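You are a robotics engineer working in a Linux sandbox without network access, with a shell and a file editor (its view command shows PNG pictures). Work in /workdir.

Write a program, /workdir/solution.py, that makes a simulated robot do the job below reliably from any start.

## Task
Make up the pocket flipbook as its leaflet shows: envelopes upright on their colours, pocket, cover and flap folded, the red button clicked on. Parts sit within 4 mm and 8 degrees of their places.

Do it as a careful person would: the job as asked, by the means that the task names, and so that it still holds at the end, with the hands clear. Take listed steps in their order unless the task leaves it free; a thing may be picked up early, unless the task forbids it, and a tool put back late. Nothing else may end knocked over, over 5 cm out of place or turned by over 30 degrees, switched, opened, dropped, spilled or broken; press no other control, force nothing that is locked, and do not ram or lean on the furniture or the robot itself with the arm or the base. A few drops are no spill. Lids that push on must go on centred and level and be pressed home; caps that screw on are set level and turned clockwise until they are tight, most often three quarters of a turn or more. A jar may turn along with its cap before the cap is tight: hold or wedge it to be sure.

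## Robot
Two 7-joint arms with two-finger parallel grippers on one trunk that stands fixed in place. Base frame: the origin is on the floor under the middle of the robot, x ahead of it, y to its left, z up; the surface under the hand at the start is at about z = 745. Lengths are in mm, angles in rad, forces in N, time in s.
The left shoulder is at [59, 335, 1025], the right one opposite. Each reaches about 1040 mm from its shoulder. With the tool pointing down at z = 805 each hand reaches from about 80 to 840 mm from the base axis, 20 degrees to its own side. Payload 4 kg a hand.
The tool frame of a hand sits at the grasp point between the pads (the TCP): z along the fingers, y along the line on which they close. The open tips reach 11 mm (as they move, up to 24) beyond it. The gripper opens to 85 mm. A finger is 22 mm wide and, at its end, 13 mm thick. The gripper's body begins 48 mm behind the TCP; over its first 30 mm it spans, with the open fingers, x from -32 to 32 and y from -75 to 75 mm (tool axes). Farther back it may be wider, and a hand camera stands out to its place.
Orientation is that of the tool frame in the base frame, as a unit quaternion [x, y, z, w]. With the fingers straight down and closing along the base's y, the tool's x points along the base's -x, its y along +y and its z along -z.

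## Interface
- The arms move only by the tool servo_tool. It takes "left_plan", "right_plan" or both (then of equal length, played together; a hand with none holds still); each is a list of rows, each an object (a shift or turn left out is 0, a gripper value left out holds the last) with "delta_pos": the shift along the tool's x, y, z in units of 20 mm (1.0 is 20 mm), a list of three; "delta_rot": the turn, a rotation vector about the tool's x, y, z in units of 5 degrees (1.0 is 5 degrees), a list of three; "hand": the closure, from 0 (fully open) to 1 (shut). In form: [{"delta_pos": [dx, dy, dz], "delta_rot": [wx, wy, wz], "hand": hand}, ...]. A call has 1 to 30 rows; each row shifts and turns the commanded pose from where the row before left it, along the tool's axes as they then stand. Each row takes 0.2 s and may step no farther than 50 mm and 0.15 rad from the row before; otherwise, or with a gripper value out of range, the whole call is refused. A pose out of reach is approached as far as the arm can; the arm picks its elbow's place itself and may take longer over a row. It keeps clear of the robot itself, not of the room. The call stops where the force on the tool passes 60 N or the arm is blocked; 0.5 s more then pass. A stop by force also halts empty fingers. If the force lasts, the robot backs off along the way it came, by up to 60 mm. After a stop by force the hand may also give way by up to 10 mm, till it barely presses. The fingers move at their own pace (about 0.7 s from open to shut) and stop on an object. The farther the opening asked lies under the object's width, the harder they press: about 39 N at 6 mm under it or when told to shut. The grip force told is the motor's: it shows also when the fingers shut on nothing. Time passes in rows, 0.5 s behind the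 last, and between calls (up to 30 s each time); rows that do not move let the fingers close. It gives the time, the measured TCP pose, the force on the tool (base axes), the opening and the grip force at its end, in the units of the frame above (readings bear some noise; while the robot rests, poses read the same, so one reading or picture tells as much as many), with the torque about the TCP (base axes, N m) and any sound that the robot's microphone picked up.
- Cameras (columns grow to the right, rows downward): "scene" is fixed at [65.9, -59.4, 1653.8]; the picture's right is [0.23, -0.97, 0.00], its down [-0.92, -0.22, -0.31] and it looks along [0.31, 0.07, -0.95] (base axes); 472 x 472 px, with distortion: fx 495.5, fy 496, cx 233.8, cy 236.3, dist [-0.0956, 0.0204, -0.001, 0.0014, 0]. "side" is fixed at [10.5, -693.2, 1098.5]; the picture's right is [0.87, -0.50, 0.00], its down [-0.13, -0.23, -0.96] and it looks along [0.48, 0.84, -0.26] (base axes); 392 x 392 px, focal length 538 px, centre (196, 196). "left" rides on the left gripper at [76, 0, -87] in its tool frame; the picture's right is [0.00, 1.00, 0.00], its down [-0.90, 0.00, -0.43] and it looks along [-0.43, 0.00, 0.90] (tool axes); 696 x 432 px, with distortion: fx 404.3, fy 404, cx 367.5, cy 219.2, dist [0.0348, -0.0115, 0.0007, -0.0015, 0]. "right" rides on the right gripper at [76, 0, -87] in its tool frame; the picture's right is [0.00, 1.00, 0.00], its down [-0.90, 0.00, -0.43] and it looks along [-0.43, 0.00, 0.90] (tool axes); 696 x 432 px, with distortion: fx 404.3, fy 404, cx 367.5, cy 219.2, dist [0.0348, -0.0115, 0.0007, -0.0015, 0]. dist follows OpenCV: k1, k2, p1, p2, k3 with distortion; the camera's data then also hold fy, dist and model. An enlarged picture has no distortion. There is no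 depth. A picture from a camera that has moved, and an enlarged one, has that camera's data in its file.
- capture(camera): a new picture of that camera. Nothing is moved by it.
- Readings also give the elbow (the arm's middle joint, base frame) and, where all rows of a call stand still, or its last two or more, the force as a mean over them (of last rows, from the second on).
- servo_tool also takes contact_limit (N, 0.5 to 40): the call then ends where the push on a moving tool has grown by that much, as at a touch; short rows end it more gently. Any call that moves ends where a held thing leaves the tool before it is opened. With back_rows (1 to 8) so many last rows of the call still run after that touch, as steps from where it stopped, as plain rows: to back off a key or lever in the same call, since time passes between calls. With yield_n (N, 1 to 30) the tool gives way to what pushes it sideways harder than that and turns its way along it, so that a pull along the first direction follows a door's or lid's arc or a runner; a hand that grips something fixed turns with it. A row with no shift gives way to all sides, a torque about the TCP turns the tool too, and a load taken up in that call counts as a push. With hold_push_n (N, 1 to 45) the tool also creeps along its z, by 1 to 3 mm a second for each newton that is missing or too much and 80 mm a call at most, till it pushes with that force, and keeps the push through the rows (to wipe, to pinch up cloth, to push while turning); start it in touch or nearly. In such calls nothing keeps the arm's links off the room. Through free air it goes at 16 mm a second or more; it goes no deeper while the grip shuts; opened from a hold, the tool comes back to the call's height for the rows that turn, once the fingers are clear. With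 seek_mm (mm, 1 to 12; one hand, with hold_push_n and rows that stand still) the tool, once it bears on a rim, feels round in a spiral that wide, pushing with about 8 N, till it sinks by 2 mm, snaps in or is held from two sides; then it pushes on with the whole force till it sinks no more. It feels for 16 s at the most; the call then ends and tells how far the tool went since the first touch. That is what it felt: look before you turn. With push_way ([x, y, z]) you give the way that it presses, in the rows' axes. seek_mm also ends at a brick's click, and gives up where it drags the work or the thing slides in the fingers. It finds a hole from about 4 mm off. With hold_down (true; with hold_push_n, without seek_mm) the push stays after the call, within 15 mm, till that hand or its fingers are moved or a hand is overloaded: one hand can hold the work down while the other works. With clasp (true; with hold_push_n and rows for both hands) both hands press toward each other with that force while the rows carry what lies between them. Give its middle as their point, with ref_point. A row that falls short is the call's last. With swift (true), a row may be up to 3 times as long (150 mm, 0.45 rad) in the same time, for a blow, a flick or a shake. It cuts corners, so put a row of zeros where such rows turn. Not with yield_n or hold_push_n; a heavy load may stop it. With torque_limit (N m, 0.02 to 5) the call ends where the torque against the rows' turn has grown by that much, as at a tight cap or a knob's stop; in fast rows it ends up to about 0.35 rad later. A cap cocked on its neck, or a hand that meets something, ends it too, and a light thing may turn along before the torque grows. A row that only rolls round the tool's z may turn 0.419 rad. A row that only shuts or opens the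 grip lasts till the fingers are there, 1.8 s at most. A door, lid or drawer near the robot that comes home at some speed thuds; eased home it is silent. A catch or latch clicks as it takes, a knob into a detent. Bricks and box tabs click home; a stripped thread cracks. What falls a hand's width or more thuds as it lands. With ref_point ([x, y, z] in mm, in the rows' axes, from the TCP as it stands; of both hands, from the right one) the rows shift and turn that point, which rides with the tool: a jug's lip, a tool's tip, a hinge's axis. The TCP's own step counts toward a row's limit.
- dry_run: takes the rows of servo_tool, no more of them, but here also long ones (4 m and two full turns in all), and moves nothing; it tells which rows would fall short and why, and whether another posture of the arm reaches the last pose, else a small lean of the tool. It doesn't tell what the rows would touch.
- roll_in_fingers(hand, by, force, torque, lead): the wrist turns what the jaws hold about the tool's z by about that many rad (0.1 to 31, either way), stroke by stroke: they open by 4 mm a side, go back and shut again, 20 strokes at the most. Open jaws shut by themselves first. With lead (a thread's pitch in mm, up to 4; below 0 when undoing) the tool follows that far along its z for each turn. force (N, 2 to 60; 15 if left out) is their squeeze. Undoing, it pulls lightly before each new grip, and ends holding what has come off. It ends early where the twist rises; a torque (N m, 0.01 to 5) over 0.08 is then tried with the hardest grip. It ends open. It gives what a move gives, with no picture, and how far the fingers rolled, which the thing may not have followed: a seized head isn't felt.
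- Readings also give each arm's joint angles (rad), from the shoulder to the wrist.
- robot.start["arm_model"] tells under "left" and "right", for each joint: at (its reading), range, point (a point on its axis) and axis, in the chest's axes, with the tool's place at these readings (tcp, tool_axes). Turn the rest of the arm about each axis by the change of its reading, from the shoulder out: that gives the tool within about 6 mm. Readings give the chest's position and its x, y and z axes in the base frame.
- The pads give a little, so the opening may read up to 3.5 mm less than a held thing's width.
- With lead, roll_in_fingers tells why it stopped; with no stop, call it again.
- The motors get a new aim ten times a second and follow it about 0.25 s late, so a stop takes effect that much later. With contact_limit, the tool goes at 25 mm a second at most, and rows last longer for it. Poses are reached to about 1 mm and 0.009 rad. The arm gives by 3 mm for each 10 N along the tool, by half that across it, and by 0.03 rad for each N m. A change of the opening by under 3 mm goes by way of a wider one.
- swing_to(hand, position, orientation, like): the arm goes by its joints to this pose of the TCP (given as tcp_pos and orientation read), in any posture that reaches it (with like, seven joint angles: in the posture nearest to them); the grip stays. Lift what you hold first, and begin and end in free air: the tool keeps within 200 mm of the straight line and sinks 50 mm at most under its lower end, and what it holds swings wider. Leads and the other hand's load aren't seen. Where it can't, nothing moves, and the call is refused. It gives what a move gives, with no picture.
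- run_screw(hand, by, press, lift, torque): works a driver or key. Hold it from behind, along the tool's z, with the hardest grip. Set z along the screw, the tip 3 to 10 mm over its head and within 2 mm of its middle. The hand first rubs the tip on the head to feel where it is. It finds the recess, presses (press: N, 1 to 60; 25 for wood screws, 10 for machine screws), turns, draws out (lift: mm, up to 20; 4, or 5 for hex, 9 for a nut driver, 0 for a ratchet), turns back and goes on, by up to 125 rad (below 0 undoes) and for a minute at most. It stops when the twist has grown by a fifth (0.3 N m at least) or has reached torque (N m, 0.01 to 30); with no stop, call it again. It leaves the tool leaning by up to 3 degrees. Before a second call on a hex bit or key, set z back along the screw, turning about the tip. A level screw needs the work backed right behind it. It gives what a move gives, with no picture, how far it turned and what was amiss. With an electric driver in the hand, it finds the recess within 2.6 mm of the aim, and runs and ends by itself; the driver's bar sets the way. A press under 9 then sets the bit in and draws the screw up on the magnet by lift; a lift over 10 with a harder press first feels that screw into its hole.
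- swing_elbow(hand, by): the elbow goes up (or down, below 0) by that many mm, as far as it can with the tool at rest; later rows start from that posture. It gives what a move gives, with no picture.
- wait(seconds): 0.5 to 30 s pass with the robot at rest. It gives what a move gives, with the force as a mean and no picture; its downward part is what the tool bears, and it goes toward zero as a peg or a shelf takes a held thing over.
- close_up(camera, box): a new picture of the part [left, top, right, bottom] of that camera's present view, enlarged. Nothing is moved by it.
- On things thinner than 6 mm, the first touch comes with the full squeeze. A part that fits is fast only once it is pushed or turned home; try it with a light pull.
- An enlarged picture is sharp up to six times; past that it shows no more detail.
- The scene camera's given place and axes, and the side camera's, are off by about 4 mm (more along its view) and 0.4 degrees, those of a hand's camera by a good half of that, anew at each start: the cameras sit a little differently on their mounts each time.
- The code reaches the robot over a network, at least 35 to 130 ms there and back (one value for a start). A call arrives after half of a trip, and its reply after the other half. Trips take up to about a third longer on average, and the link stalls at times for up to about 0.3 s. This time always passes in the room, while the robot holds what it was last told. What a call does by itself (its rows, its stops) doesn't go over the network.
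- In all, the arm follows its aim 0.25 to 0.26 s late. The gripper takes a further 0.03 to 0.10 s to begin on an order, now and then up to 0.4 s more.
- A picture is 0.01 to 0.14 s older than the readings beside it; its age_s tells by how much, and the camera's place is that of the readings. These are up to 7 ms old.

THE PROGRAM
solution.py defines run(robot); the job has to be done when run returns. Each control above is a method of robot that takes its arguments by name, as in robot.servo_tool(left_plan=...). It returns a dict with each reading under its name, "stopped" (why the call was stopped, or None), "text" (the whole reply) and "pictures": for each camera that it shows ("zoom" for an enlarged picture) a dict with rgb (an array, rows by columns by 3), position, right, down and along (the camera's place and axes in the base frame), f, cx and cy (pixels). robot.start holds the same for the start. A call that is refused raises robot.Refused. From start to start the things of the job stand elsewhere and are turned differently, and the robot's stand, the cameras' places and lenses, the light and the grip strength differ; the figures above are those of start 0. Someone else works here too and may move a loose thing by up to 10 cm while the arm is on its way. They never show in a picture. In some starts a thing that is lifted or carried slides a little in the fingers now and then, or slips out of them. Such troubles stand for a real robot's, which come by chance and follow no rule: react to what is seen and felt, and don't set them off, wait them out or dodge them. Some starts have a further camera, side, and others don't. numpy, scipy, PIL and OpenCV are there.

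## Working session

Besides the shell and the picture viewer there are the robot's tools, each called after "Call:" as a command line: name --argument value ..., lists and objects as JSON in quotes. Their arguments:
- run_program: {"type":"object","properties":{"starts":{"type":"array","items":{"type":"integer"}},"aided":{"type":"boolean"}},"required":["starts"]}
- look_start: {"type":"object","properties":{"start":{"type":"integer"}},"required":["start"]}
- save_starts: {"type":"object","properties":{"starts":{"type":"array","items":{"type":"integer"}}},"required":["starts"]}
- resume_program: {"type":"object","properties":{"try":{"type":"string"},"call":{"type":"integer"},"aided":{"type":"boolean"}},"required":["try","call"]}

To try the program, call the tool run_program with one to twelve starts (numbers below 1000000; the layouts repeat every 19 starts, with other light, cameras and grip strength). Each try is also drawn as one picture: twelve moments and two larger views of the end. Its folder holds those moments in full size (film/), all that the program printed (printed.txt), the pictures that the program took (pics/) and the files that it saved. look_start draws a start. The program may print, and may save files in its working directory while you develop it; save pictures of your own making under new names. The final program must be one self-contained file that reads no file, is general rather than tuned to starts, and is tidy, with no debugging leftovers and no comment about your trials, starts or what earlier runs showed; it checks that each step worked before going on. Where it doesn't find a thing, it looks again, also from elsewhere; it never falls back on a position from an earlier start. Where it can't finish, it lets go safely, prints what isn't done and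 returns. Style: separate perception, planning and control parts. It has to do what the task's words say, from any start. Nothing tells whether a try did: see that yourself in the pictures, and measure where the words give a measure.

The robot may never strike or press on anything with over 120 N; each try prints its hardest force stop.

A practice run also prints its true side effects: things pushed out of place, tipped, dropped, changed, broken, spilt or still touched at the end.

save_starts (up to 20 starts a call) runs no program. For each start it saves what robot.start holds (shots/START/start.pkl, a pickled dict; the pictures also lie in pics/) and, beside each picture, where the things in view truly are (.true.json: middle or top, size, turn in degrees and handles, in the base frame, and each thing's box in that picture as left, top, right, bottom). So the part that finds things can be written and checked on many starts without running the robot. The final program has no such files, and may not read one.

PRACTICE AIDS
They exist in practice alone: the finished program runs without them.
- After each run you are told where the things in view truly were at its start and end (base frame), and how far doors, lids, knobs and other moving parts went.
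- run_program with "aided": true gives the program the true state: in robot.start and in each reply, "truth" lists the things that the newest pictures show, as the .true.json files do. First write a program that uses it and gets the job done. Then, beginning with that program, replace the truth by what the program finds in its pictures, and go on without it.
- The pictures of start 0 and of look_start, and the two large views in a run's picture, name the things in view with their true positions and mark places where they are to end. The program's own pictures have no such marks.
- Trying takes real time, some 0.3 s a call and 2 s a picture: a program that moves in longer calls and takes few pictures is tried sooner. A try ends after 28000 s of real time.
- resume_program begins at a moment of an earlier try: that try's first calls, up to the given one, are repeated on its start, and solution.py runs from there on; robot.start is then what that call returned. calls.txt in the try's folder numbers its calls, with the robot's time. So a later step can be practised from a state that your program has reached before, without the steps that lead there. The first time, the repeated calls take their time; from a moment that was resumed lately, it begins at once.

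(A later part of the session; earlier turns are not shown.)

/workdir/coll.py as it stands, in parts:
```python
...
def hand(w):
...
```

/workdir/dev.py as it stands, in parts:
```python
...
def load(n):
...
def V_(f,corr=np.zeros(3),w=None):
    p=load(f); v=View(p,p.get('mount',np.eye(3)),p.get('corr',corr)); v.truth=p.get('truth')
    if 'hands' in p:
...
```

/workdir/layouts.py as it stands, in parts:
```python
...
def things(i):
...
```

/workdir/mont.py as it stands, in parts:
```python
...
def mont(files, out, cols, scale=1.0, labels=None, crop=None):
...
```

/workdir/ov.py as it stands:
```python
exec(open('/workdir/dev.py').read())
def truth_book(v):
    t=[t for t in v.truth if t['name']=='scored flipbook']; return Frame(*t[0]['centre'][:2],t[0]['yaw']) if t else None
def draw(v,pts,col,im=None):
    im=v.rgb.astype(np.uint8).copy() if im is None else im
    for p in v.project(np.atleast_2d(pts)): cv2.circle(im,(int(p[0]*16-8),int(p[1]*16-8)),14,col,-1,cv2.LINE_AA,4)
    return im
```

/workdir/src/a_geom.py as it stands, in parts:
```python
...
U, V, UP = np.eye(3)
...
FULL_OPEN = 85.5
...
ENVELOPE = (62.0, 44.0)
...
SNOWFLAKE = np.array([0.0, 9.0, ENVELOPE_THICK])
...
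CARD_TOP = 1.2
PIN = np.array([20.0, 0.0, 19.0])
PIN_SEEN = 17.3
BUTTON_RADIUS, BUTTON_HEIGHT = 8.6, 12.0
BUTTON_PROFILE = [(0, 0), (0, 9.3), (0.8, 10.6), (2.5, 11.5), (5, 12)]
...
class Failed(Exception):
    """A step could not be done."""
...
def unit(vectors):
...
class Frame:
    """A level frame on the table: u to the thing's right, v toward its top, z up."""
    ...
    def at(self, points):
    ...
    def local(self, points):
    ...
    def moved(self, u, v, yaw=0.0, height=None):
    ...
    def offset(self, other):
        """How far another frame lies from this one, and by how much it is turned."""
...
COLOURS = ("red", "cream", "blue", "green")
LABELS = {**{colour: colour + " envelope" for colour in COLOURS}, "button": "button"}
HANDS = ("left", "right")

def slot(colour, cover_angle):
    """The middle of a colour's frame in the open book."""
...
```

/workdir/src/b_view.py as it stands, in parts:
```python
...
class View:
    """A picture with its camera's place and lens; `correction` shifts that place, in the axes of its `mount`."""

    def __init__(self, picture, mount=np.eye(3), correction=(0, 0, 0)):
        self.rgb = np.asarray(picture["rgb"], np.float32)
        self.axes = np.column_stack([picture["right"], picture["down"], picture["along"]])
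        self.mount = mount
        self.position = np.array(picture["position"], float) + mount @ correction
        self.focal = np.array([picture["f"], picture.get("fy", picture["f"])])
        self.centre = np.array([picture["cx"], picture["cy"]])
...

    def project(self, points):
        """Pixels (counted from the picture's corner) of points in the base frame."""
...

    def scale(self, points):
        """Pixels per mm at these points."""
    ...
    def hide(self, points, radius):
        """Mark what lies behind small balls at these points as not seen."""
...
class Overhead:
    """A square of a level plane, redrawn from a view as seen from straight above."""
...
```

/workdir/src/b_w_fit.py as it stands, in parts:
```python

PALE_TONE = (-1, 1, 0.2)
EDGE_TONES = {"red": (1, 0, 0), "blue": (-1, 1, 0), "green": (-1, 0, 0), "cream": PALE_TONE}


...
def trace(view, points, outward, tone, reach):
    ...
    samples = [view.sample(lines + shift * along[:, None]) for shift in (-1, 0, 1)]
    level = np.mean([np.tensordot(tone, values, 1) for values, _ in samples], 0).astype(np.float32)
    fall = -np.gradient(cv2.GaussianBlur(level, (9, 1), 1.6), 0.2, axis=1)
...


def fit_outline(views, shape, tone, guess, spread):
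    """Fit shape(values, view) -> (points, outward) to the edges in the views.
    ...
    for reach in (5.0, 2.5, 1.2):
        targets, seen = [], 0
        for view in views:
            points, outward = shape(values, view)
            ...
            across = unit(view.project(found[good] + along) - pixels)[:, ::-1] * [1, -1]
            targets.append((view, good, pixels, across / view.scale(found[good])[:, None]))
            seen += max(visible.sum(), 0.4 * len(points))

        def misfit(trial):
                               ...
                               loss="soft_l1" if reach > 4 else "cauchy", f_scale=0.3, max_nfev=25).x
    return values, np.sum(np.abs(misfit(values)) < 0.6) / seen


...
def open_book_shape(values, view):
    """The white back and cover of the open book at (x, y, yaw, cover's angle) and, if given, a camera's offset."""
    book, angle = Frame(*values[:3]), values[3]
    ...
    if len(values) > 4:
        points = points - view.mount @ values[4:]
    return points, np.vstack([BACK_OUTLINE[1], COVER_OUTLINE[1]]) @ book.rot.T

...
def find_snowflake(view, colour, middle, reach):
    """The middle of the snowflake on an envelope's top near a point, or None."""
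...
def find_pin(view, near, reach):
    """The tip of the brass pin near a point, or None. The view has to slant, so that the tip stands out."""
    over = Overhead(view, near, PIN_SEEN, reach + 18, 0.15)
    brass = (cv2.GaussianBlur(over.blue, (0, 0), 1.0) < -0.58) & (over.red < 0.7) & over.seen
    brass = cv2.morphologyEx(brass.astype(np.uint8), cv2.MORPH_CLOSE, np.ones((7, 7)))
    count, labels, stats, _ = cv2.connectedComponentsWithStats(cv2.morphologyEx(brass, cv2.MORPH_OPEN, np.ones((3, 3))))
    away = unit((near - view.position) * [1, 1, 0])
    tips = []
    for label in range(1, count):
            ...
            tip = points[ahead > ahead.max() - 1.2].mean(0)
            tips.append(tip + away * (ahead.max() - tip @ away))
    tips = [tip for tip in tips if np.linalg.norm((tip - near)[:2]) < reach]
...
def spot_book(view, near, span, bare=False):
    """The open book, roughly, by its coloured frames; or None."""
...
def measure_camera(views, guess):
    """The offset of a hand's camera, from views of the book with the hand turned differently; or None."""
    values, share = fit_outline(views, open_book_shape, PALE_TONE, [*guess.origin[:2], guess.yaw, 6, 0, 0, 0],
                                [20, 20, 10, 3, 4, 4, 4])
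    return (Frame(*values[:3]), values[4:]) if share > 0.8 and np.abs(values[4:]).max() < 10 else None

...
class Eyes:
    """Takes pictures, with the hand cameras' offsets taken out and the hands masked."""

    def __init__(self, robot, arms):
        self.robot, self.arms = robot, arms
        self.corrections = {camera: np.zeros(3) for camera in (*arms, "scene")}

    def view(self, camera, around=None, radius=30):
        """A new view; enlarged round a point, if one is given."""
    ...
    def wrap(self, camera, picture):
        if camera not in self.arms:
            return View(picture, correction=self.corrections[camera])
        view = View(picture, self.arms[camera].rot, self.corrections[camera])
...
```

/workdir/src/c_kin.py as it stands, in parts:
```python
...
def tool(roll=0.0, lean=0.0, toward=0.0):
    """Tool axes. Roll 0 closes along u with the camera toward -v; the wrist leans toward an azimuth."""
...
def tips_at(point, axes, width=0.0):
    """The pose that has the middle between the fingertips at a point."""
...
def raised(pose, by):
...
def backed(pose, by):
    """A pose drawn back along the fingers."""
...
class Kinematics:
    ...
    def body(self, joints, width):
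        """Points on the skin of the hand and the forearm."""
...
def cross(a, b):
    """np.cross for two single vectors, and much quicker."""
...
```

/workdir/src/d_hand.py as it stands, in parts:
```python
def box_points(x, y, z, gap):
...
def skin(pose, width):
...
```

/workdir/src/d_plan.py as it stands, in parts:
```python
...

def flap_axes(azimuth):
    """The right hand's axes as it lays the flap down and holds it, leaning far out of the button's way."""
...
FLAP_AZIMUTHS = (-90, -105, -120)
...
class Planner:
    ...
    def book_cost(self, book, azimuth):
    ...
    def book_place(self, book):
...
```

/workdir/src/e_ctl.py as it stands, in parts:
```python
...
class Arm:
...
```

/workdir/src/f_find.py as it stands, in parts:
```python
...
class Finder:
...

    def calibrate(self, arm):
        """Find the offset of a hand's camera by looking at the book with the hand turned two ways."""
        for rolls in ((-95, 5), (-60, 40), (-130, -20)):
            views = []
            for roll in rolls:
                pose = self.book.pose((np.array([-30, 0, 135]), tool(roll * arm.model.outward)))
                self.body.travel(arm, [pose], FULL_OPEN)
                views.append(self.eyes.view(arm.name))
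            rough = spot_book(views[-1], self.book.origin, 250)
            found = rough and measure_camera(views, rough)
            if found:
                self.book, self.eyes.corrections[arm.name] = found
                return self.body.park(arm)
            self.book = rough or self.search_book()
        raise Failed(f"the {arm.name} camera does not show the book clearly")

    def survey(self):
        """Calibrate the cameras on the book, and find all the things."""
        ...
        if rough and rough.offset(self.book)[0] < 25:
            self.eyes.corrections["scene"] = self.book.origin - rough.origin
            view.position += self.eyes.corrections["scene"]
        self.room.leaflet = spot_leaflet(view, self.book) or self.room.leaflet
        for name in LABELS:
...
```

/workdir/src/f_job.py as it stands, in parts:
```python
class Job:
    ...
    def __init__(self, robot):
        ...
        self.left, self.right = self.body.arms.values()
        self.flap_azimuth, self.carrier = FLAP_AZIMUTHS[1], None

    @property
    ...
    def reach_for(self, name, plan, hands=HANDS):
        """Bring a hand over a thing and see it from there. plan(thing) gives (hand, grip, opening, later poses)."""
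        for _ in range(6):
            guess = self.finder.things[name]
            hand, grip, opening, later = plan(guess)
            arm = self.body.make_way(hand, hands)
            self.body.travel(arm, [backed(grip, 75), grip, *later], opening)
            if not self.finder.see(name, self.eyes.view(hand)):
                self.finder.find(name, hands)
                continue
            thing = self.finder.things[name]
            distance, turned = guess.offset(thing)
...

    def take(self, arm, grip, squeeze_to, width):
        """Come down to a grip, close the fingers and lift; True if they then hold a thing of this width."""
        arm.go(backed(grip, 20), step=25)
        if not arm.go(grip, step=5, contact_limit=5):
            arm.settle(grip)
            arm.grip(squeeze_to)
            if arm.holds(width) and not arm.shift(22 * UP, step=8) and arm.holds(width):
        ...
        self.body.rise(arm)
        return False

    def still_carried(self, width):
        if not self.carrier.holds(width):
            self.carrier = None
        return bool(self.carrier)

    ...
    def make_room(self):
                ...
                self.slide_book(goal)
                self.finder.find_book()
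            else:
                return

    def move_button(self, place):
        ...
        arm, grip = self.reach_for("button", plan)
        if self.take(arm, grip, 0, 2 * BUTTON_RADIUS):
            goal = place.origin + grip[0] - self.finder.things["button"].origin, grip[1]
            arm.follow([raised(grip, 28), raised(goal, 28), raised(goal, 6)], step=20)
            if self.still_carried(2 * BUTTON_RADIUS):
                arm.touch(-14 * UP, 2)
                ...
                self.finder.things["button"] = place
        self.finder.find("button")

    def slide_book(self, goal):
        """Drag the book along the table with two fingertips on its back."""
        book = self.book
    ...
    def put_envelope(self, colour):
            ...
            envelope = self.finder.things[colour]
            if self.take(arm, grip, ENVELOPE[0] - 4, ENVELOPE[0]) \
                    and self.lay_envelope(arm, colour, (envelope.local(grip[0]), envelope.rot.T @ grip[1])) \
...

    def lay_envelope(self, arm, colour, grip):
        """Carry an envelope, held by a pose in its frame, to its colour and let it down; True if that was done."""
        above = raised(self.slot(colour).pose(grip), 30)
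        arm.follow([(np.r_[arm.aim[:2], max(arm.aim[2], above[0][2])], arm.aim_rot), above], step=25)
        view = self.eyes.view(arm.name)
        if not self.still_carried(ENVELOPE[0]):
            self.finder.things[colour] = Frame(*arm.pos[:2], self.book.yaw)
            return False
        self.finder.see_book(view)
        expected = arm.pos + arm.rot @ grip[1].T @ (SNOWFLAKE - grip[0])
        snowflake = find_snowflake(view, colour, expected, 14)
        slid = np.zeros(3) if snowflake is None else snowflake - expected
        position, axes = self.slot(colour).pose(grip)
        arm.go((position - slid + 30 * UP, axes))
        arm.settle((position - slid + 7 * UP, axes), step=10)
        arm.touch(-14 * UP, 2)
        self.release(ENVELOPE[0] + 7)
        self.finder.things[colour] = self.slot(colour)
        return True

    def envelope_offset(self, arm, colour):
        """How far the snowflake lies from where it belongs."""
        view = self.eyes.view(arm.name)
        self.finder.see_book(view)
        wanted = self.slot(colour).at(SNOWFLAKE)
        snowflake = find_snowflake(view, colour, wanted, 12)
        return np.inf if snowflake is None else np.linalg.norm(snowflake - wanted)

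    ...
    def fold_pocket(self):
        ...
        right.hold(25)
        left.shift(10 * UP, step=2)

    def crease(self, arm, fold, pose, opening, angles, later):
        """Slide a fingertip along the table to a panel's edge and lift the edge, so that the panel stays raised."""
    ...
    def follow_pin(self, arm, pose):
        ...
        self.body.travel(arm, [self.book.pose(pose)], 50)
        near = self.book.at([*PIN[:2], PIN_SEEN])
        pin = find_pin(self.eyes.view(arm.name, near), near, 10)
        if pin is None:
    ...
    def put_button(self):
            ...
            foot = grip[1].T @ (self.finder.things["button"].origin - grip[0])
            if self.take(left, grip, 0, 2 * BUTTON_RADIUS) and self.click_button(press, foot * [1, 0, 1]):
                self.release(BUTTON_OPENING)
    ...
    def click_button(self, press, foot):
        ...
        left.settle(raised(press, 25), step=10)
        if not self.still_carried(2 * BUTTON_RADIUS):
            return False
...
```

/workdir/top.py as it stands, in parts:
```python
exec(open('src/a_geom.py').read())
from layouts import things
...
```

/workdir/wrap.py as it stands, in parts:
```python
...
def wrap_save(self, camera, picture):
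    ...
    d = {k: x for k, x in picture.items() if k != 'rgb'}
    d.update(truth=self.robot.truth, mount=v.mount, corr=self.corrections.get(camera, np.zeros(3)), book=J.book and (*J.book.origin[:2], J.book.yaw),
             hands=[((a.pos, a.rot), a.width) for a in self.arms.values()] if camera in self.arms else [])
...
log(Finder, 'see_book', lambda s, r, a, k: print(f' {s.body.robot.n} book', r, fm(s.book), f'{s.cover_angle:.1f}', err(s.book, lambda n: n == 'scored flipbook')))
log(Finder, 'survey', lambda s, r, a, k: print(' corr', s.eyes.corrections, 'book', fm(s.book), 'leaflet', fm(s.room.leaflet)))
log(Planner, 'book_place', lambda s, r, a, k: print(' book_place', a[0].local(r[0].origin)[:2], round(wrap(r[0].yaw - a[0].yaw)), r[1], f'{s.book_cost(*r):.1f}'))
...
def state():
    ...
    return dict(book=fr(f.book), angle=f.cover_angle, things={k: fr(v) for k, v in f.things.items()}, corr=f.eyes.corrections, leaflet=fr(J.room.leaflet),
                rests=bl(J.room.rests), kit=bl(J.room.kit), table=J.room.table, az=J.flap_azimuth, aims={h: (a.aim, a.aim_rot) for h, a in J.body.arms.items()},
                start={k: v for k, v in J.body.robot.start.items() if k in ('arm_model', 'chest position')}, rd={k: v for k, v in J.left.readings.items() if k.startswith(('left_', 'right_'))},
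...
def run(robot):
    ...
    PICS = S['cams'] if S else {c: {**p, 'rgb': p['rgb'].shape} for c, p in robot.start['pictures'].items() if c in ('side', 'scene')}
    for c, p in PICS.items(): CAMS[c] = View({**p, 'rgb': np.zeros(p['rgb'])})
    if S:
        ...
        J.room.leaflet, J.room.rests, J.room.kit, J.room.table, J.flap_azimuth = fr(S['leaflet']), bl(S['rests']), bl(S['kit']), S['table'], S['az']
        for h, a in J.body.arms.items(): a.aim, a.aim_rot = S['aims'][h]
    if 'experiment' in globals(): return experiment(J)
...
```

View /workdir/view/m.png

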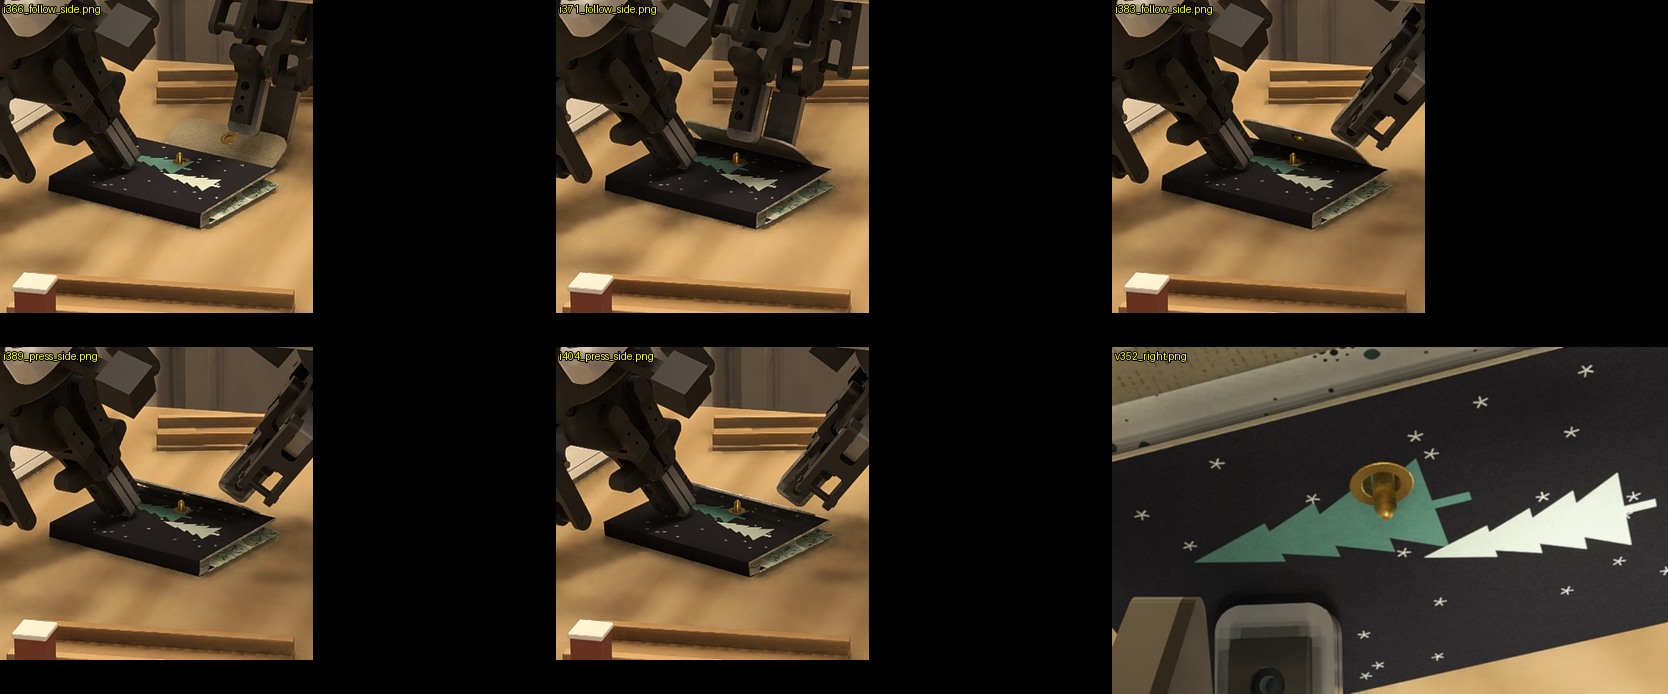

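```bash
cd /workdir; python - <<'EOF'
s=open('src/b_w_fit.py').read()
s=s.replace('''PALE_TONE = (-1, 1, 0.2)
EDGE_TONES = {"red": (1, 0, 0), "blue": (-1, 1, 0), "green": (-1, 0, 0), "cream": PALE_TONE}
''','''def paleness(red, blue, light):
    return blue - np.abs(red) + 0.2 * light


EDGE_TONES = {"red": lambda red, blue, light: red, "blue": lambda red, blue, light: blue - red,
              "green": lambda red, blue, light: -red, "cream": paleness}
''').replace("PALE_TONE","paleness").replace("np.tensordot(tone, values, 1)","tone(*values)")
s=s.replace('''            targets.append((view, good, pixels, across / view.scale(found[good])[:, None]))
''','''            targets.append((view, good, pixels, across / view.scale(found[good])[:, None]))
            normals.append(outward[good, :2])
''').replace("        targets, seen = [], 0\n","        targets, normals, seen = [], [], 0\n")
s=s.replace('''    return values, np.sum(np.abs(misfit(values)) < 0.6) / seen
''','''    fitting = np.vstack(normals)[np.abs(misfit(values)) < 0.6]
    pinned = np.linalg.eigvalsh(fitting.T @ fitting)[0] > 5
    return values, pinned * len(fitting) / seen
''')
open('src/b_w_fit.py','w').write(s)
EOF
cat > t13.py <<'EOF'
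exec(open('/workdir/ov.py').read())
import sys
rng=np.random.default_rng(0)
for f in sorted(glob.glob(f'runs/{sys.argv[1]}*/v*_[lr]*.pkl')):
    n=f[:-4]; p=load(n)
    if 'dist' not in p or not np.any(p['corr']): continue
    v=V_(n); b=truth_book(v)
    if b is None: continue
    pose,w=p['hands'][0 if 'left' in n else 1]; tip=b.local(pose[0])
    if not(-140<tip[0]<50 and abs(tip[1])<80): continue
    if abs(w-62)<1.5: v.hide(pose[0]+box_points((-24,24),(-31,31),(14,18),3)@pose[1].T,3)
    out=[]
    for k in range(3):
        g=b.moved(*rng.uniform(-2.5,2.5,2),rng.uniform(-1,1))
        val,sh=fit_outline([v],open_book_shape,paleness,[*g.origin[:2],g.yaw,4],[10,10,5,4])
        out.append(f'{b.local([*val[:2],745])[:2].round(1)} {val[2]-b.yaw:.1f} a{val[3]:.1f} s{sh:.2f}')
    print(n[5:8],n.split('/')[-1],tip.round(),round(w),*out,sep=' | ')
EOF
python t13.py 049
```

```text
049 | v054_left | [-95.  28.  52.] | 62 | [-1.9  0.4] 0.0 a5.9 s0.00 | [-1.9  3.5] -0.0 a5.9 s0.00 | [-1.9  3.1] 0.0 a5.9 s0.00
049 | v063_left | [-93.  27.  65.] | 69 | [-1.6  0.8] 0.2 a1.3 s0.91 | [-1.6  0.8] 0.2 a1.3 s0.91 | [-1.6  0.8] 0.2 a1.3 s0.91
049 | v066_left | [-95.  25.  98.] | 74 | [-1.2  0.6] 0.2 a1.2 s0.95 | [-1.2  0.6] 0.2 a1.2 s0.95 | [-1.2  0.6] 0.2 a1.2 s0.96
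049 | v068_left | [-94.  26.  95.] | 74 | [-1.4  0.3] 0.1 a1.2 s0.98 | [-1.4  0.3] 0.1 a1.2 s0.98 | [-1.4  0.3] 0.1 a1.2 s0.98
049 | v078_left | [-94.  27.  49.] | 62 | [-0.1  2.6] 0.2 a3.5 s0.00 | [-1.6  1.5] 0.4 a5.9 s0.00 | [1.3 0.1] 0.4 a8.9 s0.00
049 | v087_left | [-95.  25.  67.] | 68 | [-1.4  0. ] 0.1 a0.7 s1.00 | [-1.4  0. ] 0.1 a0.7 s1.00 | [-1.4  0. ] 0.1 a0.7 s1.00
049 | v090_left | [-95.  24.  95.] | 74 | [-1.1 -0.2] 0.2 a0.9 s0.99 | [-1.1 -0.2] 0.2 a0.9 s0.99 | [-1.1 -0.2] 0.2 a0.9 s0.99
049 | v092_left | [-94.  26.  95.] | 74 | [-1.1 -0. ] 0.2 a1.1 s0.97 | [-1.1 -0. ] 0.2 a1.1 s0.97 | [-1.1 -0. ] 0.2 a1.1 s0.97
049 | v102_left | [-94.  18.  49.] | 62 | [-0.7  6.7] -0.3 a2.5 s0.70 | [-0.9  4.9] 0.2 a2.5 s0.62 | [-0.8  0.3] 0.1 a2.5 s0.86
049 | v109_left | [-92.  27.  67.] | 68 | [-0.8  0.2] 0.2 a0.9 s0.97 | [-0.8  0.2] 0.2 a0.9 s0.97 | [-0.8  0.2] 0.2 a0.9 s0.97
049 | v127_left | [  1. -36.  49.] | 62 | [-0.1  0.5] 0.4 a1.4 s0.56 | [-0.1  0.5] 0.4 a1.4 s0.56 | [-0.1  0.5] 0.4 a1.4 s0.56
049 | v136_left | [ -1. -29.  68.] | 68 | [-0.2  0.7] -0.8 a3.4 s0.98 | [-0.2  0.7] -0.8 a3.4 s0.98 | [-0.2  0.7] -0.8 a3.4 s0.98
049 | v155_right | [ 0. 31. 48.] | 62 | [0.4 8.2] 0.5 a18.4 s0.00 | [0.4 7.7] 0.5 a19.0 s0.00 | [0.3 7.6] 0.5 a20.4 s0.00
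049 | v164_right | [-1. 32. 68.] | 68 | [ 0.2 -0.7] 0.4 a4.4 s1.00 | [ 0.2 -0.7] 0.4 a4.4 s1.00 | [ 0.2 -0.7] 0.4 a4.4 s1.00
049 | v167_right | [ 0. 30. 94.] | 74 | [ 0.2 -0.7] 0.4 a4.5 s1.00 | [ 0.2 -0.7] 0.4 a4.5 s1.00 | [ 0.2 -0.7] 0.4 a4.5 s1.00
049 | v169_right | [ 0. 29. 96.] | 74 | [ 0.4 -0.6] 0.4 a4.4 s1.00 | [ 0.4 -0.6] 0.4 a4.4 s1.00 | [ 0.4 -0.6] 0.4 a4.4 s1.00
049 | v178_right | [ 0. 27. 48.] | 62 | [0.5 6.1] 0.4 a9.0 s0.86 | [0.4 7. ] 0.4 a17.5 s0.00 | [0.5 6.2] 0.4 a8.1 s0.00
049 | v185_right | [-0. 24. 66.] | 69 | [ 0.3 -1.2] 0.3 a4.5 s1.00 | [ 0.3 -1.2] 0.3 a4.5 s1.00 | [ 0.3 -1.2] 0.3 a4.5 s1.00
049 | v188_right | [-0. 27. 94.] | 74 | [-0.2 -0.8] 0.3 a4.6 s1.00 | [-0.2 -0.8] 0.3 a4.6 s1.00 | [-0.2 -0.8] 0.3 a4.6 s1.00
049 | v190_right | [-0. 28. 95.] | 74 | [ 0.1 -0.9] 0.3 a4.6 s0.99 | [ 0.1 -0.9] 0.3 a4.6 s0.99 | [ 0.1 -0.9] 0.3 a4.6 s0.99
049 | v201_right | [-2. 29. 96.] | 74 | [ 0.3 -0.4] 0.4 a4.9 s1.00 | [ 0.3 -0.4] 0.4 a4.9 s1.00 | [ 0.3 -0.4] 0.4 a4.9 s1.00
049 | v209_right | [-1. 24. 48.] | 62 | [-0.4  3.3] 0.3 a13.8 s0.00 | [-0.4  3.5] 0.3 a13.5 s0.00 | [-0.3  2.4] 0.2 a10.6 s0.00
049 | v215_right | [-1. 22. 68.] | 68 | [-0.1 -0.7] -0.3 a5.1 s1.00 | [-0.1 -0.7] -0.3 a5.1 s1.00 | [-0.1 -0.7] -0.3 a5.1 s1.00
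049 | v232_right | [-94. -39.  57.] | 62 | [-0.1 -1.5] -0.3 a4.7 s0.84 | [-0.1 -1.5] -0.3 a4.7 s0.84 | [-0.1 -1.5] -0.3 a4.7 s0.84
049 | v241_right | [-93. -31.  67.] | 68 | [-0.4 -1.3] -0.5 a0.2 s1.00 | [-0.4 -1.3] -0.5 a0.2 s1.00 | [-0.4 -1.3] -0.5 a0.2 s1.00
049 | v249_right | [-31.  -1. 150.] | 85 | [ 0.1 -0.9] -0.4 a0.8 s1.00 | [ 0.1 -0.9] -0.4 a0.8 s1.00 | [ 0.1 -0.9] -0.4 a0.8 s1.00
```

```bash
cd /workdir; cat > e1.py <<'EOF'
def experiment(J):
    for arm,azs in((J.left,(200,110)),(J.right,(-15,-80))):
        for az in azs:
            for lean,z in((0,70),(17,60),(30,50)):
                pose=J.book.pose(backed(tips_at([20,0,19],tool(az+90,lean,az)),z-19))
                try: J.body.travel(arm,[pose],60)
                except Failed: continue
                near=J.book.at([20,0,19]); J.eyes.view(arm.name,near)
        J.body.park(arm)
EOF
python build.py dev first=1 from=049 exp=e1.py
```

```text
resume 049_start12 call 26
```

Call:
resume_program --try "049_start12" --call 26 --aided true

```text
start 12: the program ran to its end; ended at 213 s after 47 calls; force stops 0; side effects: none; picture: runs/050_start12/film.png
truly, at the start (base frame, mm): scored flipbook middle [481.0, -29.0, 755.0], turned -109.0 degrees; hook-backed envelope middle [483.0, 156.0, 759.0], turned -87.0 degrees; hook-backed envelope middle [431.0, -257.0, 759.0], turned -75.0 degrees; hook-backed envelope middle [514.0, -235.0, 759.0], turned -75.0 degrees; hook-backed envelope middle [397.0, 151.0, 759.0], turned -87.0 degrees; closure button middle [338.0, 53.0, 751.0], turned -123.0 degrees; snowy roof middle [472.0, 248.0, 775.0], turned -90.0 degrees; window wall middle [569.0, 280.0, 780.0], turned -90.0 degrees; tall fir half middle [631.0, 260.0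, 797.0], turned -90.0 degrees; envelope rest middle [440.0, 153.0, 751.0], turned 3.0 degrees; gable wall middle [631.0, 344.0, 806.0], turned -90.0 degrees; scored flipbook cover middle [511.0, 60.0, 751.0], turned to 6.9 degrees (shut 90.0, open 0.0); short fir half middle [569.0, 364.0, 785.0], turned -90.0 degrees; battery tea light middle [370.0, 255.0, 763.0], turned -90.0 degrees; scored flipbook spine middle [496.0, 16.0, 746.0], turned to -0.0 degrees (shut 90.0, open 0.0); scored flipbook gusset middle [422.0, -9.0, 746.0], turned to -0.0 degrees (shut 90.0, open 0.0)
truly, at the end (base frame, mm): scored flipbook middle [481.0, -29.0, 755.0], turned -109.0 degrees; hook-backed envelope middle [483.0, 156.0, 759.0], turned -87.0 degrees; hook-backed envelope middle [431.0, -257.0, 759.0], turned -75.0 degrees; hook-backed envelope middle [514.0, -235.0, 759.0], turned -75.0 degrees; hook-backed envelope middle [397.0, 151.0, 759.0], turned -87.0 degrees; closure button middle [338.0, 53.0, 751.0], turned -123.0 degrees; village base middle [400.0, 480.0, 754.0], turned -90.0 degrees; battery tea light middle [370.0, 255.0, 763.0], turned -90.0 degrees; door wall middle [569.0, 448.0, 796.0], turned -90.0 degrees; snowy roof middle [472.0, 248.0, 775.0], turned -90.0 degrees; short fir half middle [569.0, 364.0, 785.0], turned -90.0 degrees; window wall middle [569.0, 532.0, 790.0], turned -90.0 degrees; envelope rest middle [472.0, -246.0, 751.0], turned 15.0 degrees; window wall middle [569.0, 280.0, 780.0], turned -90.0 degrees; window wall middle [631.0, 428.0, 790.0], turned -90.0 degrees; gable wall middle [631.0, 344.0, 806.0], turned -90.0 degrees
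truly, parts that move: scored flipbook cover turns from 90 (shut) to 0 (open) degrees: 6.9 at the start, 6.9 to 6.9 on the way, 6.9 at the end; scored flipbook spine turns from 90 (shut) to 0 (open) degrees: -0 at the start, -0 to -0 on the way, -0 at the end; scored flipbook gusset turns from 90 (shut) to 0 (open) degrees: -0 at the start, -0 to -0 on the way, -0 at the end; scored flipbook closure flap turns from 90 (shut) to 0 (open) degrees: 22 at the start, 22 to 22 on the way, 22 at the end; scored flipbook pocket turns from 90 (shut) to 0 (open) degrees: 20 at the start, 20 to 20 on the way, 20 at the end; scored flipbook wing turns from 90 (shut) to 0 (open) degrees: -0 at the start, -0 to -0 on the way, -0 at the end
 27 travel<experiment l grip  [ -30.2 -160.2  130.2] F [-0.  0. -1.] w60.6/0
 49 travel<experiment r grip  [428.6 -13.8 256.5] F [ 0. -0. -0.] w59.9/0
```

```bash
cd /workdir; cat > t14.py <<'EOF'
exec(open('/workdir/ov.py').read())
fs=sorted(glob.glob('runs/050*/v*.pkl')); ims=[]
for f,z in zip(fs[::2],fs[1::2]):
    v=V_(f[:-4]); vz=V_(z[:-4]); b0=Frame(*load(f[:-4])['book'])
    val,sh=fit_outline([v],open_book_shape,paleness,[*b0.origin[:2],b0.yaw,6.9],[10,10,5,0.01]); b=Frame(*val[:3])
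    near=b.at([20,0,PIN_SEEN]); p=find_pin(vz,near,10); d=near-vz.position; away=unit(d*[1,1,0]); sl=np.degrees(np.arctan2(np.linalg.norm(d[:2]),-d[2]))
    print(f[-14:-4],f'share {sh:.2f} slant {sl:.0f} dist {np.linalg.norm(d):.0f}',b0.local(b.origin)[:2],None if p is None else f'ahead {(p-near)@away:.2f} side {(p-near)@np.cross(UP,away):.2f}')
    im=draw(vz,b.at([[20,0,z] for z in (0,8.5,15,17,19)]),(255,0,255)); c=vz.project(b.at([20,0,14])).astype(int); ims.append(cv2.resize(im[max(0,c[1]-80):c[1]+80,c[0]-80:c[0]+80],None,fx=1.6,fy=1.6,interpolation=cv2.INTER_CUBIC))
mont(ims[:6],'view/m.png',6,1.0)
EOF
python t14.py
```

```text
/v029_left share 1.00 slant 25 dist 175 [0.1  1.44] ahead 0.24 side 0.39
/v032_left share 0.99 slant 44 dist 167 [0.01 1.8 ] ahead 0.70 side 0.57
/v035_left share 1.00 slant 58 dist 157 [0.05 2.19] ahead 1.45 side 0.34
/v039_left share 0.99 slant 25 dist 175 [0.81 1.06] ahead 0.72 side -1.11
/v042_left share 0.99 slant 43 dist 166 [0.58 1.23] ahead 1.15 side -0.81
/v045_left share 1.00 slant 58 dist 157 [0.9  1.15] ahead 2.05 side -0.83
v051_right share 0.99 slant 25 dist 179 [0.36 0.09] ahead 2.33 side 0.26
v056_right share 1.00 slant 43 dist 170 [0.46 0.33] ahead 2.78 side 0.42
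v059_right share 0.99 slant 58 dist 160 [0.24 0.13] ahead 3.61 side 0.28
v064_right share 1.00 slant 25 dist 180 [0.01 0.07] ahead 1.31 side 1.07
v067_right share 1.00 slant 43 dist 171 [0.34 0.12] ahead 1.90 side 1.12
v070_right share 1.00 slant 58 dist 162 [0.21 0.52] ahead 2.62 side 1.11
```

View /workdir/view/m.png

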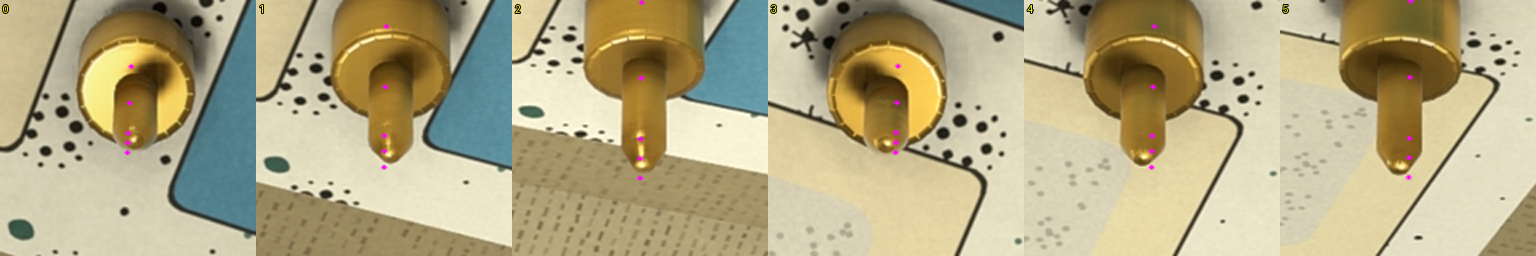

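```bash
cd /workdir; ls runs/049_start12/v0[01]*.pkl; cat > t15.py <<'EOF'
exec(open('/workdir/ov.py').read())
def shape6(values,view):
    p,o=open_book_shape(values[:4],view)
    R=view.mount@Rotation.from_rotvec(np.radians(values[7:10])).as_matrix()@view.mount.T if len(values)>7 else np.eye(3)
    c=view.position+view.mount@values[4:7]
    return view.position+(p-c)@R,o
for hand in('left','right'):
    cal=sorted(glob.glob(f'runs/049*/v0[01]*_{hand}.pkl'))[:2]; ex=sorted(glob.glob(f'runs/050*/v*_{hand}.pkl'))[::2]
    def V0(f):
        p=load(f[:-4]); v=View(p,p['mount'],np.zeros(3))
        for pose,wd in p['hands']: v.hide(skin(pose,wd),4)
        return v
    cal=[V0(f) for f in cal]; ex=[V0(f) for f in ex]
    g=[480.8,-28.6,-108.8,6.9,0,0,0]
    for tag,vs,n in(('cal3',cal,7),('all3',cal+ex,7),('cal6',cal,10),('cal+1 6',cal+ex[1:2],10),('cal+2 6',cal+[ex[2],ex[4]],10),('all6',cal+ex,10)):
        val,sh=fit_outline(vs,shape6,paleness,(g+[0,0,0])[:n],[20,20,10,3,4,4,4,.3,.3,.3][:n])
        res=[]
        for v in cal+ex:
            w,_=fit_outline([v],lambda x,vv:shape6(np.r_[x,val[4:]],vv),paleness,val[:4],[10,10,5,0.01]); res.append(w[:2]-[481,-29])
        res=np.array(res); print(hand,tag,np.round(val,2),f'{sh:.2f}','mean',res.mean(0),'sd',res.std(0))
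EOF
python t15.py
```

```text
runs/049_start12/v003_scene.pkl
runs/049_start12/v005_left.pkl
runs/049_start12/v007_left.pkl
runs/049_start12/v010_right.pkl
runs/049_start12/v012_right.pkl
runs/049_start12/v014_scene.pkl
runs/049_start12/v016_left.pkl
runs/049_start12/v018_left.pkl
left cal3 [ 481.36  -28.62 -108.95    6.38   -1.28    3.59    4.55] 0.99 mean [ 0.76 -0.02] sd [0.5 0.3]
left all3 [ 481.4   -28.92 -108.88    7.01   -1.38    3.2     4.41] 0.95 mean [0.49 0.04] sd [0.38 0.17]
left cal6 [ 481.31  -28.67 -108.99    6.95   -1.31    1.74    4.4    -0.45    0.01   -0.  ] 1.00 mean [0.58 0.1 ] sd [0.26 0.16]
left cal+1 6 [ 481.56  -28.71 -108.54    7.13   -1.      0.85    4.36   -0.53   -0.05   -0.44] 1.00 mean [0.52 0.26] sd [0.09 0.11]
left cal+2 6 [ 481.59  -28.68 -108.53    6.97   -0.9     1.23    4.39   -0.43   -0.07   -0.46] 1.00 mean [0.56 0.25] sd [0.13 0.1 ]
left all6 [ 481.52  -28.71 -108.59    6.91   -0.92    1.1     4.29   -0.47   -0.05   -0.4 ] 1.00 mean [0.54 0.29] sd [0.1 0.1]
right cal3 [ 480.6   -28.28 -108.71    7.13    0.04   -2.81    1.29] 1.00 mean [-0.33  0.47] sd [0.13 0.2 ]
right all3 [ 480.67  -28.41 -108.68    7.25    0.03   -2.8     1.16] 1.00 mean [-0.3   0.52] sd [0.14 0.18]
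right cal6 [ 480.59  -28.27 -108.75    7.08   -0.39   -3.09    1.13   -0.07    0.11    0.01] 1.00 mean [-0.24  0.47] sd [0.2 0.2]
right cal+1 6 [ 480.78  -28.33 -108.43    7.1    -0.74   -2.88    0.77    0.08    0.2    -0.27] 1.00 mean [-0.18  0.61] sd [0.2  0.17]
right cal+2 6 [ 480.62  -28.33 -108.65    7.09   -0.36   -2.3     1.03    0.13    0.12   -0.04] 0.99 mean [-0.32  0.59] sd [0.19 0.15]
right all6 [ 480.68  -28.39 -108.62    7.07   -0.4    -2.6     0.96    0.08    0.12   -0.08] 1.00 mean [-0.26  0.56] sd [0.18 0.16]
```

```bash
cd /workdir; python - <<'EOF'
def sub(f,*pairs):
    s=open(f).read()
    for a,b in zip(pairs[::2],pairs[1::2]):
        assert s.count(a)==1,(f,a,s.count(a)); s=s.replace(a,b)
    open(f,'w').write(s)
open('ed.py','w').write('''def sub(f,*pairs):
    f='/workdir/'+f; s=open(f).read()
    for a,b in zip(pairs[::2],pairs[1::2]):
        assert s.count(a)==1,(f,a,s.count(a)); s=s.replace(a,b)
    open(f,'w').write(s)
def between(f,a,b,new):
    f='/workdir/'+f; s=open(f).read(); i=s.index(a); j=s.index(b,i+1) if b else len(s); open(f,'w').write(s[:i]+new+s[j:])
''')
EOF
python - <<'EOF'
from ed import *
sub('src/a_geom.py','''PIN = np.array([20.0, 0.0, 19.0])
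PIN_SEEN = 17.3
''','''PIN = np.array([19.0, 0.0, 18.7])
PIN_BALL = 0.8
''')
sub('src/b_view.py','''    """A picture with its camera's place and lens; `correction` shifts that place, in the axes of its `mount`."""

    def __init__(self, picture, mount=np.eye(3), correction=(0, 0, 0)):
        self.rgb = np.asarray(picture["rgb"], np.float32)
        self.axes = np.column_stack([picture["right"], picture["down"], picture["along"]])
        self.mount = mount
        self.position = np.array(picture["position"], float) + mount @ correction
''','''    """A picture with its camera's place and lens; `correction` shifts and turns it, in the axes of its `mount`."""

    def __init__(self, picture, mount, correction):
        self.rgb = np.asarray(picture["rgb"], np.float32)
        self.mount = mount
        shift, spin = self.corrected(correction)
        self.position = np.array(picture["position"], float) + shift
        self.axes = spin @ np.column_stack([picture["right"], picture["down"], picture["along"]])
''','''    def project(self''','''    def corrected(self, correction):
        """A correction as a shift and a turn in the base frame."""
        return self.mount @ correction[:3], Rotation.from_rotvec(self.mount @ np.radians(correction[3:])).as_matrix()

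    def project(self''')
sub('src/b_w_fit.py','''        points = points - view.mount @ values[4:]
''','''        shift, spin = view.corrected(values[4:])
        points = view.position + (points - view.position - shift) @ spin
''',"and, if given, a camera's offset.","and, if given, a camera's error.",
'''    """The offset of a hand's camera, from views of the book with the hand turned differently; or None."""
    values, share = fit_outline(views, open_book_shape, paleness, [*guess.origin[:2], guess.yaw, 6, 0, 0, 0],
                                [20, 20, 10, 3, 4, 4, 4])
''','''    """The book and a hand camera's correction, from views of the book with the hand turned differently; or None."""
    values, share = fit_outline(views, open_book_shape, paleness, [*guess.origin[:2], guess.yaw, 6] + [0] * 6,
                                [20, 20, 10, 3, 4, 4, 4, 0.3, 0.3, 0.3])
''','''    over = Overhead(view, near, PIN_SEEN, reach + 18, 0.15)
''','''    over = Overhead(view, near, PIN[2] - PIN_BALL, reach + 18, 0.15)
''','''    away = unit((near - view.position) * [1, 1, 0])
''','''    sight = unit(near - view.position)
    away = unit(sight * [1, 1, 0])
''',"ahead.max() - tip @ away))","ahead.max() - tip @ away + PIN_BALL / sight[2]))",
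"{camera: np.zeros(3) for","{camera: np.zeros(6) for","View(picture, correction=self.corrections[camera])","View(picture, np.eye(3), self.corrections[camera])",
"with the hand cameras' offsets taken out","with the cameras' errors taken out")
between('src/f_find.py','    def calibrate','    def survey','''    def calibrate(self, arm):
        """Find how a hand's camera sits, by looking at the book with the hand turned and leaning."""
        for turned in (0, 30, -30):
            views = []
            for pose in calibration_poses(arm.model.outward, turned):
                with suppress(Failed):
                    self.body.travel(arm, [self.book.pose(pose)], FULL_OPEN)
                    views.append(self.eyes.view(arm.name))
            rough = len(views) > 1 and spot_book(views[-1], self.book.origin, 250)
            found = rough and measure_camera(views, rough)
            if found:
                self.book, self.eyes.corrections[arm.name] = found
                return self.body.park(arm)
            self.book = rough or self.search_book()
        raise Failed(f"the {arm.name} camera does not show the book clearly")

''')
sub('src/f_find.py','''            self.eyes.corrections["scene"] = self.book.origin - rough.origin
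            view.position += self.eyes.corrections["scene"]
''','''            self.eyes.corrections["scene"][:3] = self.book.origin - rough.origin
            view.position += self.book.origin - rough.origin
''')
sub('src/d_plan.py','''def flap_axes(''','''def calibration_poses(outward, turned):
    """Poses over the book, in its frame: the camera on the hand's own side, upright and leaning, and then in front."""
    side = 90 + 95 * outward + turned
    return [(np.array([-30, 0, 135]), tool(side + 90)), backed(tips_at([-30, 0, 0], tool(side + 90, 22, side)), 80),
            (np.array([-30, 0, 135]), tool(5 * outward + turned))]


def flap_axes(''')
sub('src/f_job.py','''        self.flap_azimuth, self.carrier = FLAP_AZIMUTHS[1], None
''','''        self.goal, self.flap_azimuth, self.carrier = None, None, None
''','''        for _ in range(6):
            goal, self.flap_azimuth = self.planner.book_place(self.book)
            place = self.planner.button_place(self.finder.things["button"], self.book, goal, self.flap_azimuth)
            distance, turned = goal.offset(self.book)
            if place:
                self.move_button(place)
            elif distance > 2 or turned > 1:
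                self.slide_book(goal)
''','''        if not self.goal or self.goal.offset(self.book)[0] > 20:
            self.goal, self.flap_azimuth = self.planner.book_place(self.book)
        goal, azimuth = self.goal, self.flap_azimuth
        for _ in range(6):
            place = self.planner.button_place(self.finder.things["button"], self.book, goal, azimuth)
            if place:
                self.move_button(place)
            elif self.planner.book_cost(self.book, azimuth) > self.planner.book_cost(goal, azimuth) + 2:
                self.slide_book(goal)
''','''        self.finder.find_book()
        self.make_room()
''','''        self.finder.find("button")
        self.finder.find_book()
        self.make_room()
''','''        near = self.book.at([*PIN[:2], PIN_SEEN])
        pin = find_pin(self.eyes''','''        near = self.book.at(PIN)
        pin = find_pin(self.eyes''','''        near = self.book.at([*PIN[:2], PIN_SEEN])
        view =''','''        near = self.book.at(PIN)
        view =''','''        left.shift(10 * UP, step=2)
''','''        left.shift(10 * UP, step=2)
        self.finder.see_book(self.finder.view_of(book.at([-30, 0, 0]), ["left"]))
''')
between('src/f_job.py','    def lay_envelope','    def envelope_offset','''    def lay_envelope(self, arm, colour, grip):
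        """Carry an envelope, held by a pose in its frame, to its colour and let it down; True if that was done."""
        def in_hand(points):
            return arm.pos + (points - grip[0]) @ grip[1] @ arm.rot.T

        lookout = self.book.moved(-45, 31 * np.sign(grip[1][1, 0]), 0, 35).pose(grip)
        for pose in (lookout, raised(lookout, 50)):
            arm.go(pose, step=25)
            if not self.still_carried(colour):
                return False
            view = self.eyes.view(arm.name)
            view.hide(in_hand(box_points((-31, 31), (-25, 25), (0, 3), 4)), 4)
            if self.finder.see_book(view):
                break
        position, axes = self.slot(colour).pose(grip)
        arm.follow([(position + 32 * UP, axes), (position + 13 * UP, axes)], step=20)
        snowflake = find_snowflake(self.eyes.view(arm.name), colour, in_hand(SNOWFLAKE), 14)
        if not self.still_carried(colour):
            return False
        slid = np.zeros(3) if snowflake is None else snowflake - in_hand(SNOWFLAKE)
        arm.settle((position - slid + 8 * UP, axes), step=10)
        arm.touch(-15 * UP, 2)
        self.release(ENVELOPE[0] + 7)
        self.finder.things[colour] = self.slot(colour)
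        return True

''')
sub('src/f_job.py','''    def still_carried(self, width):
        if not self.carrier.holds(width):
            self.carrier = None
''','''    def still_carried(self, name):
        """Whether the thing is still between the fingers; if not, it is expected under the hand."""
        if not self.carrier.holds(GRIPPED[name]):
            self.finder.things[name] = Frame(*self.carrier.pos[:2], self.book.yaw)
            self.carrier = None
''','''    def take(self, arm, grip, squeeze_to, width):
        """Come down to a grip, close the fingers and lift; True if they then hold a thing of this width."""
''','''    def take(self, name, arm, grip):
        """Come down to a grip, close the fingers and lift; True if they then hold the thing."""
        width = GRIPPED[name]
''',"arm.grip(squeeze_to)","arm.grip(0 if name == \"button\" else width - 4)",
"self.take(arm, grip, 0, 2 * BUTTON_RADIUS)",'self.take("button", arm, grip)',
"            if self.still_carried(2 * BUTTON_RADIUS):",'            if self.still_carried("button"):',
"if not self.still_carried(2 * BUTTON_RADIUS):",'if not self.still_carried("button"):',
"self.take(arm, grip, ENVELOPE[0] - 4, ENVELOPE[0])","self.take(colour, arm, grip)",
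"self.take(left, grip, 0, 2 * BUTTON_RADIUS)",'self.take("button", left, grip)',"> 2.5:\n            return False","> 3.2:\n            return False")
sub('src/a_geom.py','HANDS = (','GRIPPED = {**dict.fromkeys(COLOURS, ENVELOPE[0]), "button": 2 * BUTTON_RADIUS}\nHANDS = (')
sub('wrap.py',"View({**p, 'rgb': np.zeros(p['rgb'])})","View({**p, 'rgb': np.zeros(p['rgb'])}, np.eye(3), np.zeros(6))","self.corrections.get(camera, np.zeros(3))","self.corrections[camera].copy()",
"az=J.flap_azimuth,","az=J.flap_azimuth, goal=fr(J.goal),","        for h, a in J.body.arms.items(): a.aim","        J.goal = fr(S['goal'])\n        for h, a in J.body.arms.items(): a.aim",
"print(' corr', s.eyes.corrections,","print(' corr', *s.eyes.corrections.values(),")
sub('dev.py',"v=View(p,p.get('mount',np.eye(3)),p.get('corr',corr))","v=View(p,p.get('mount',np.eye(3)),np.r_[p.get('corr',corr),0,0,0][:6])")
EOF
python build.py dev && python -c "import solution"
```

```text
(no output)
```

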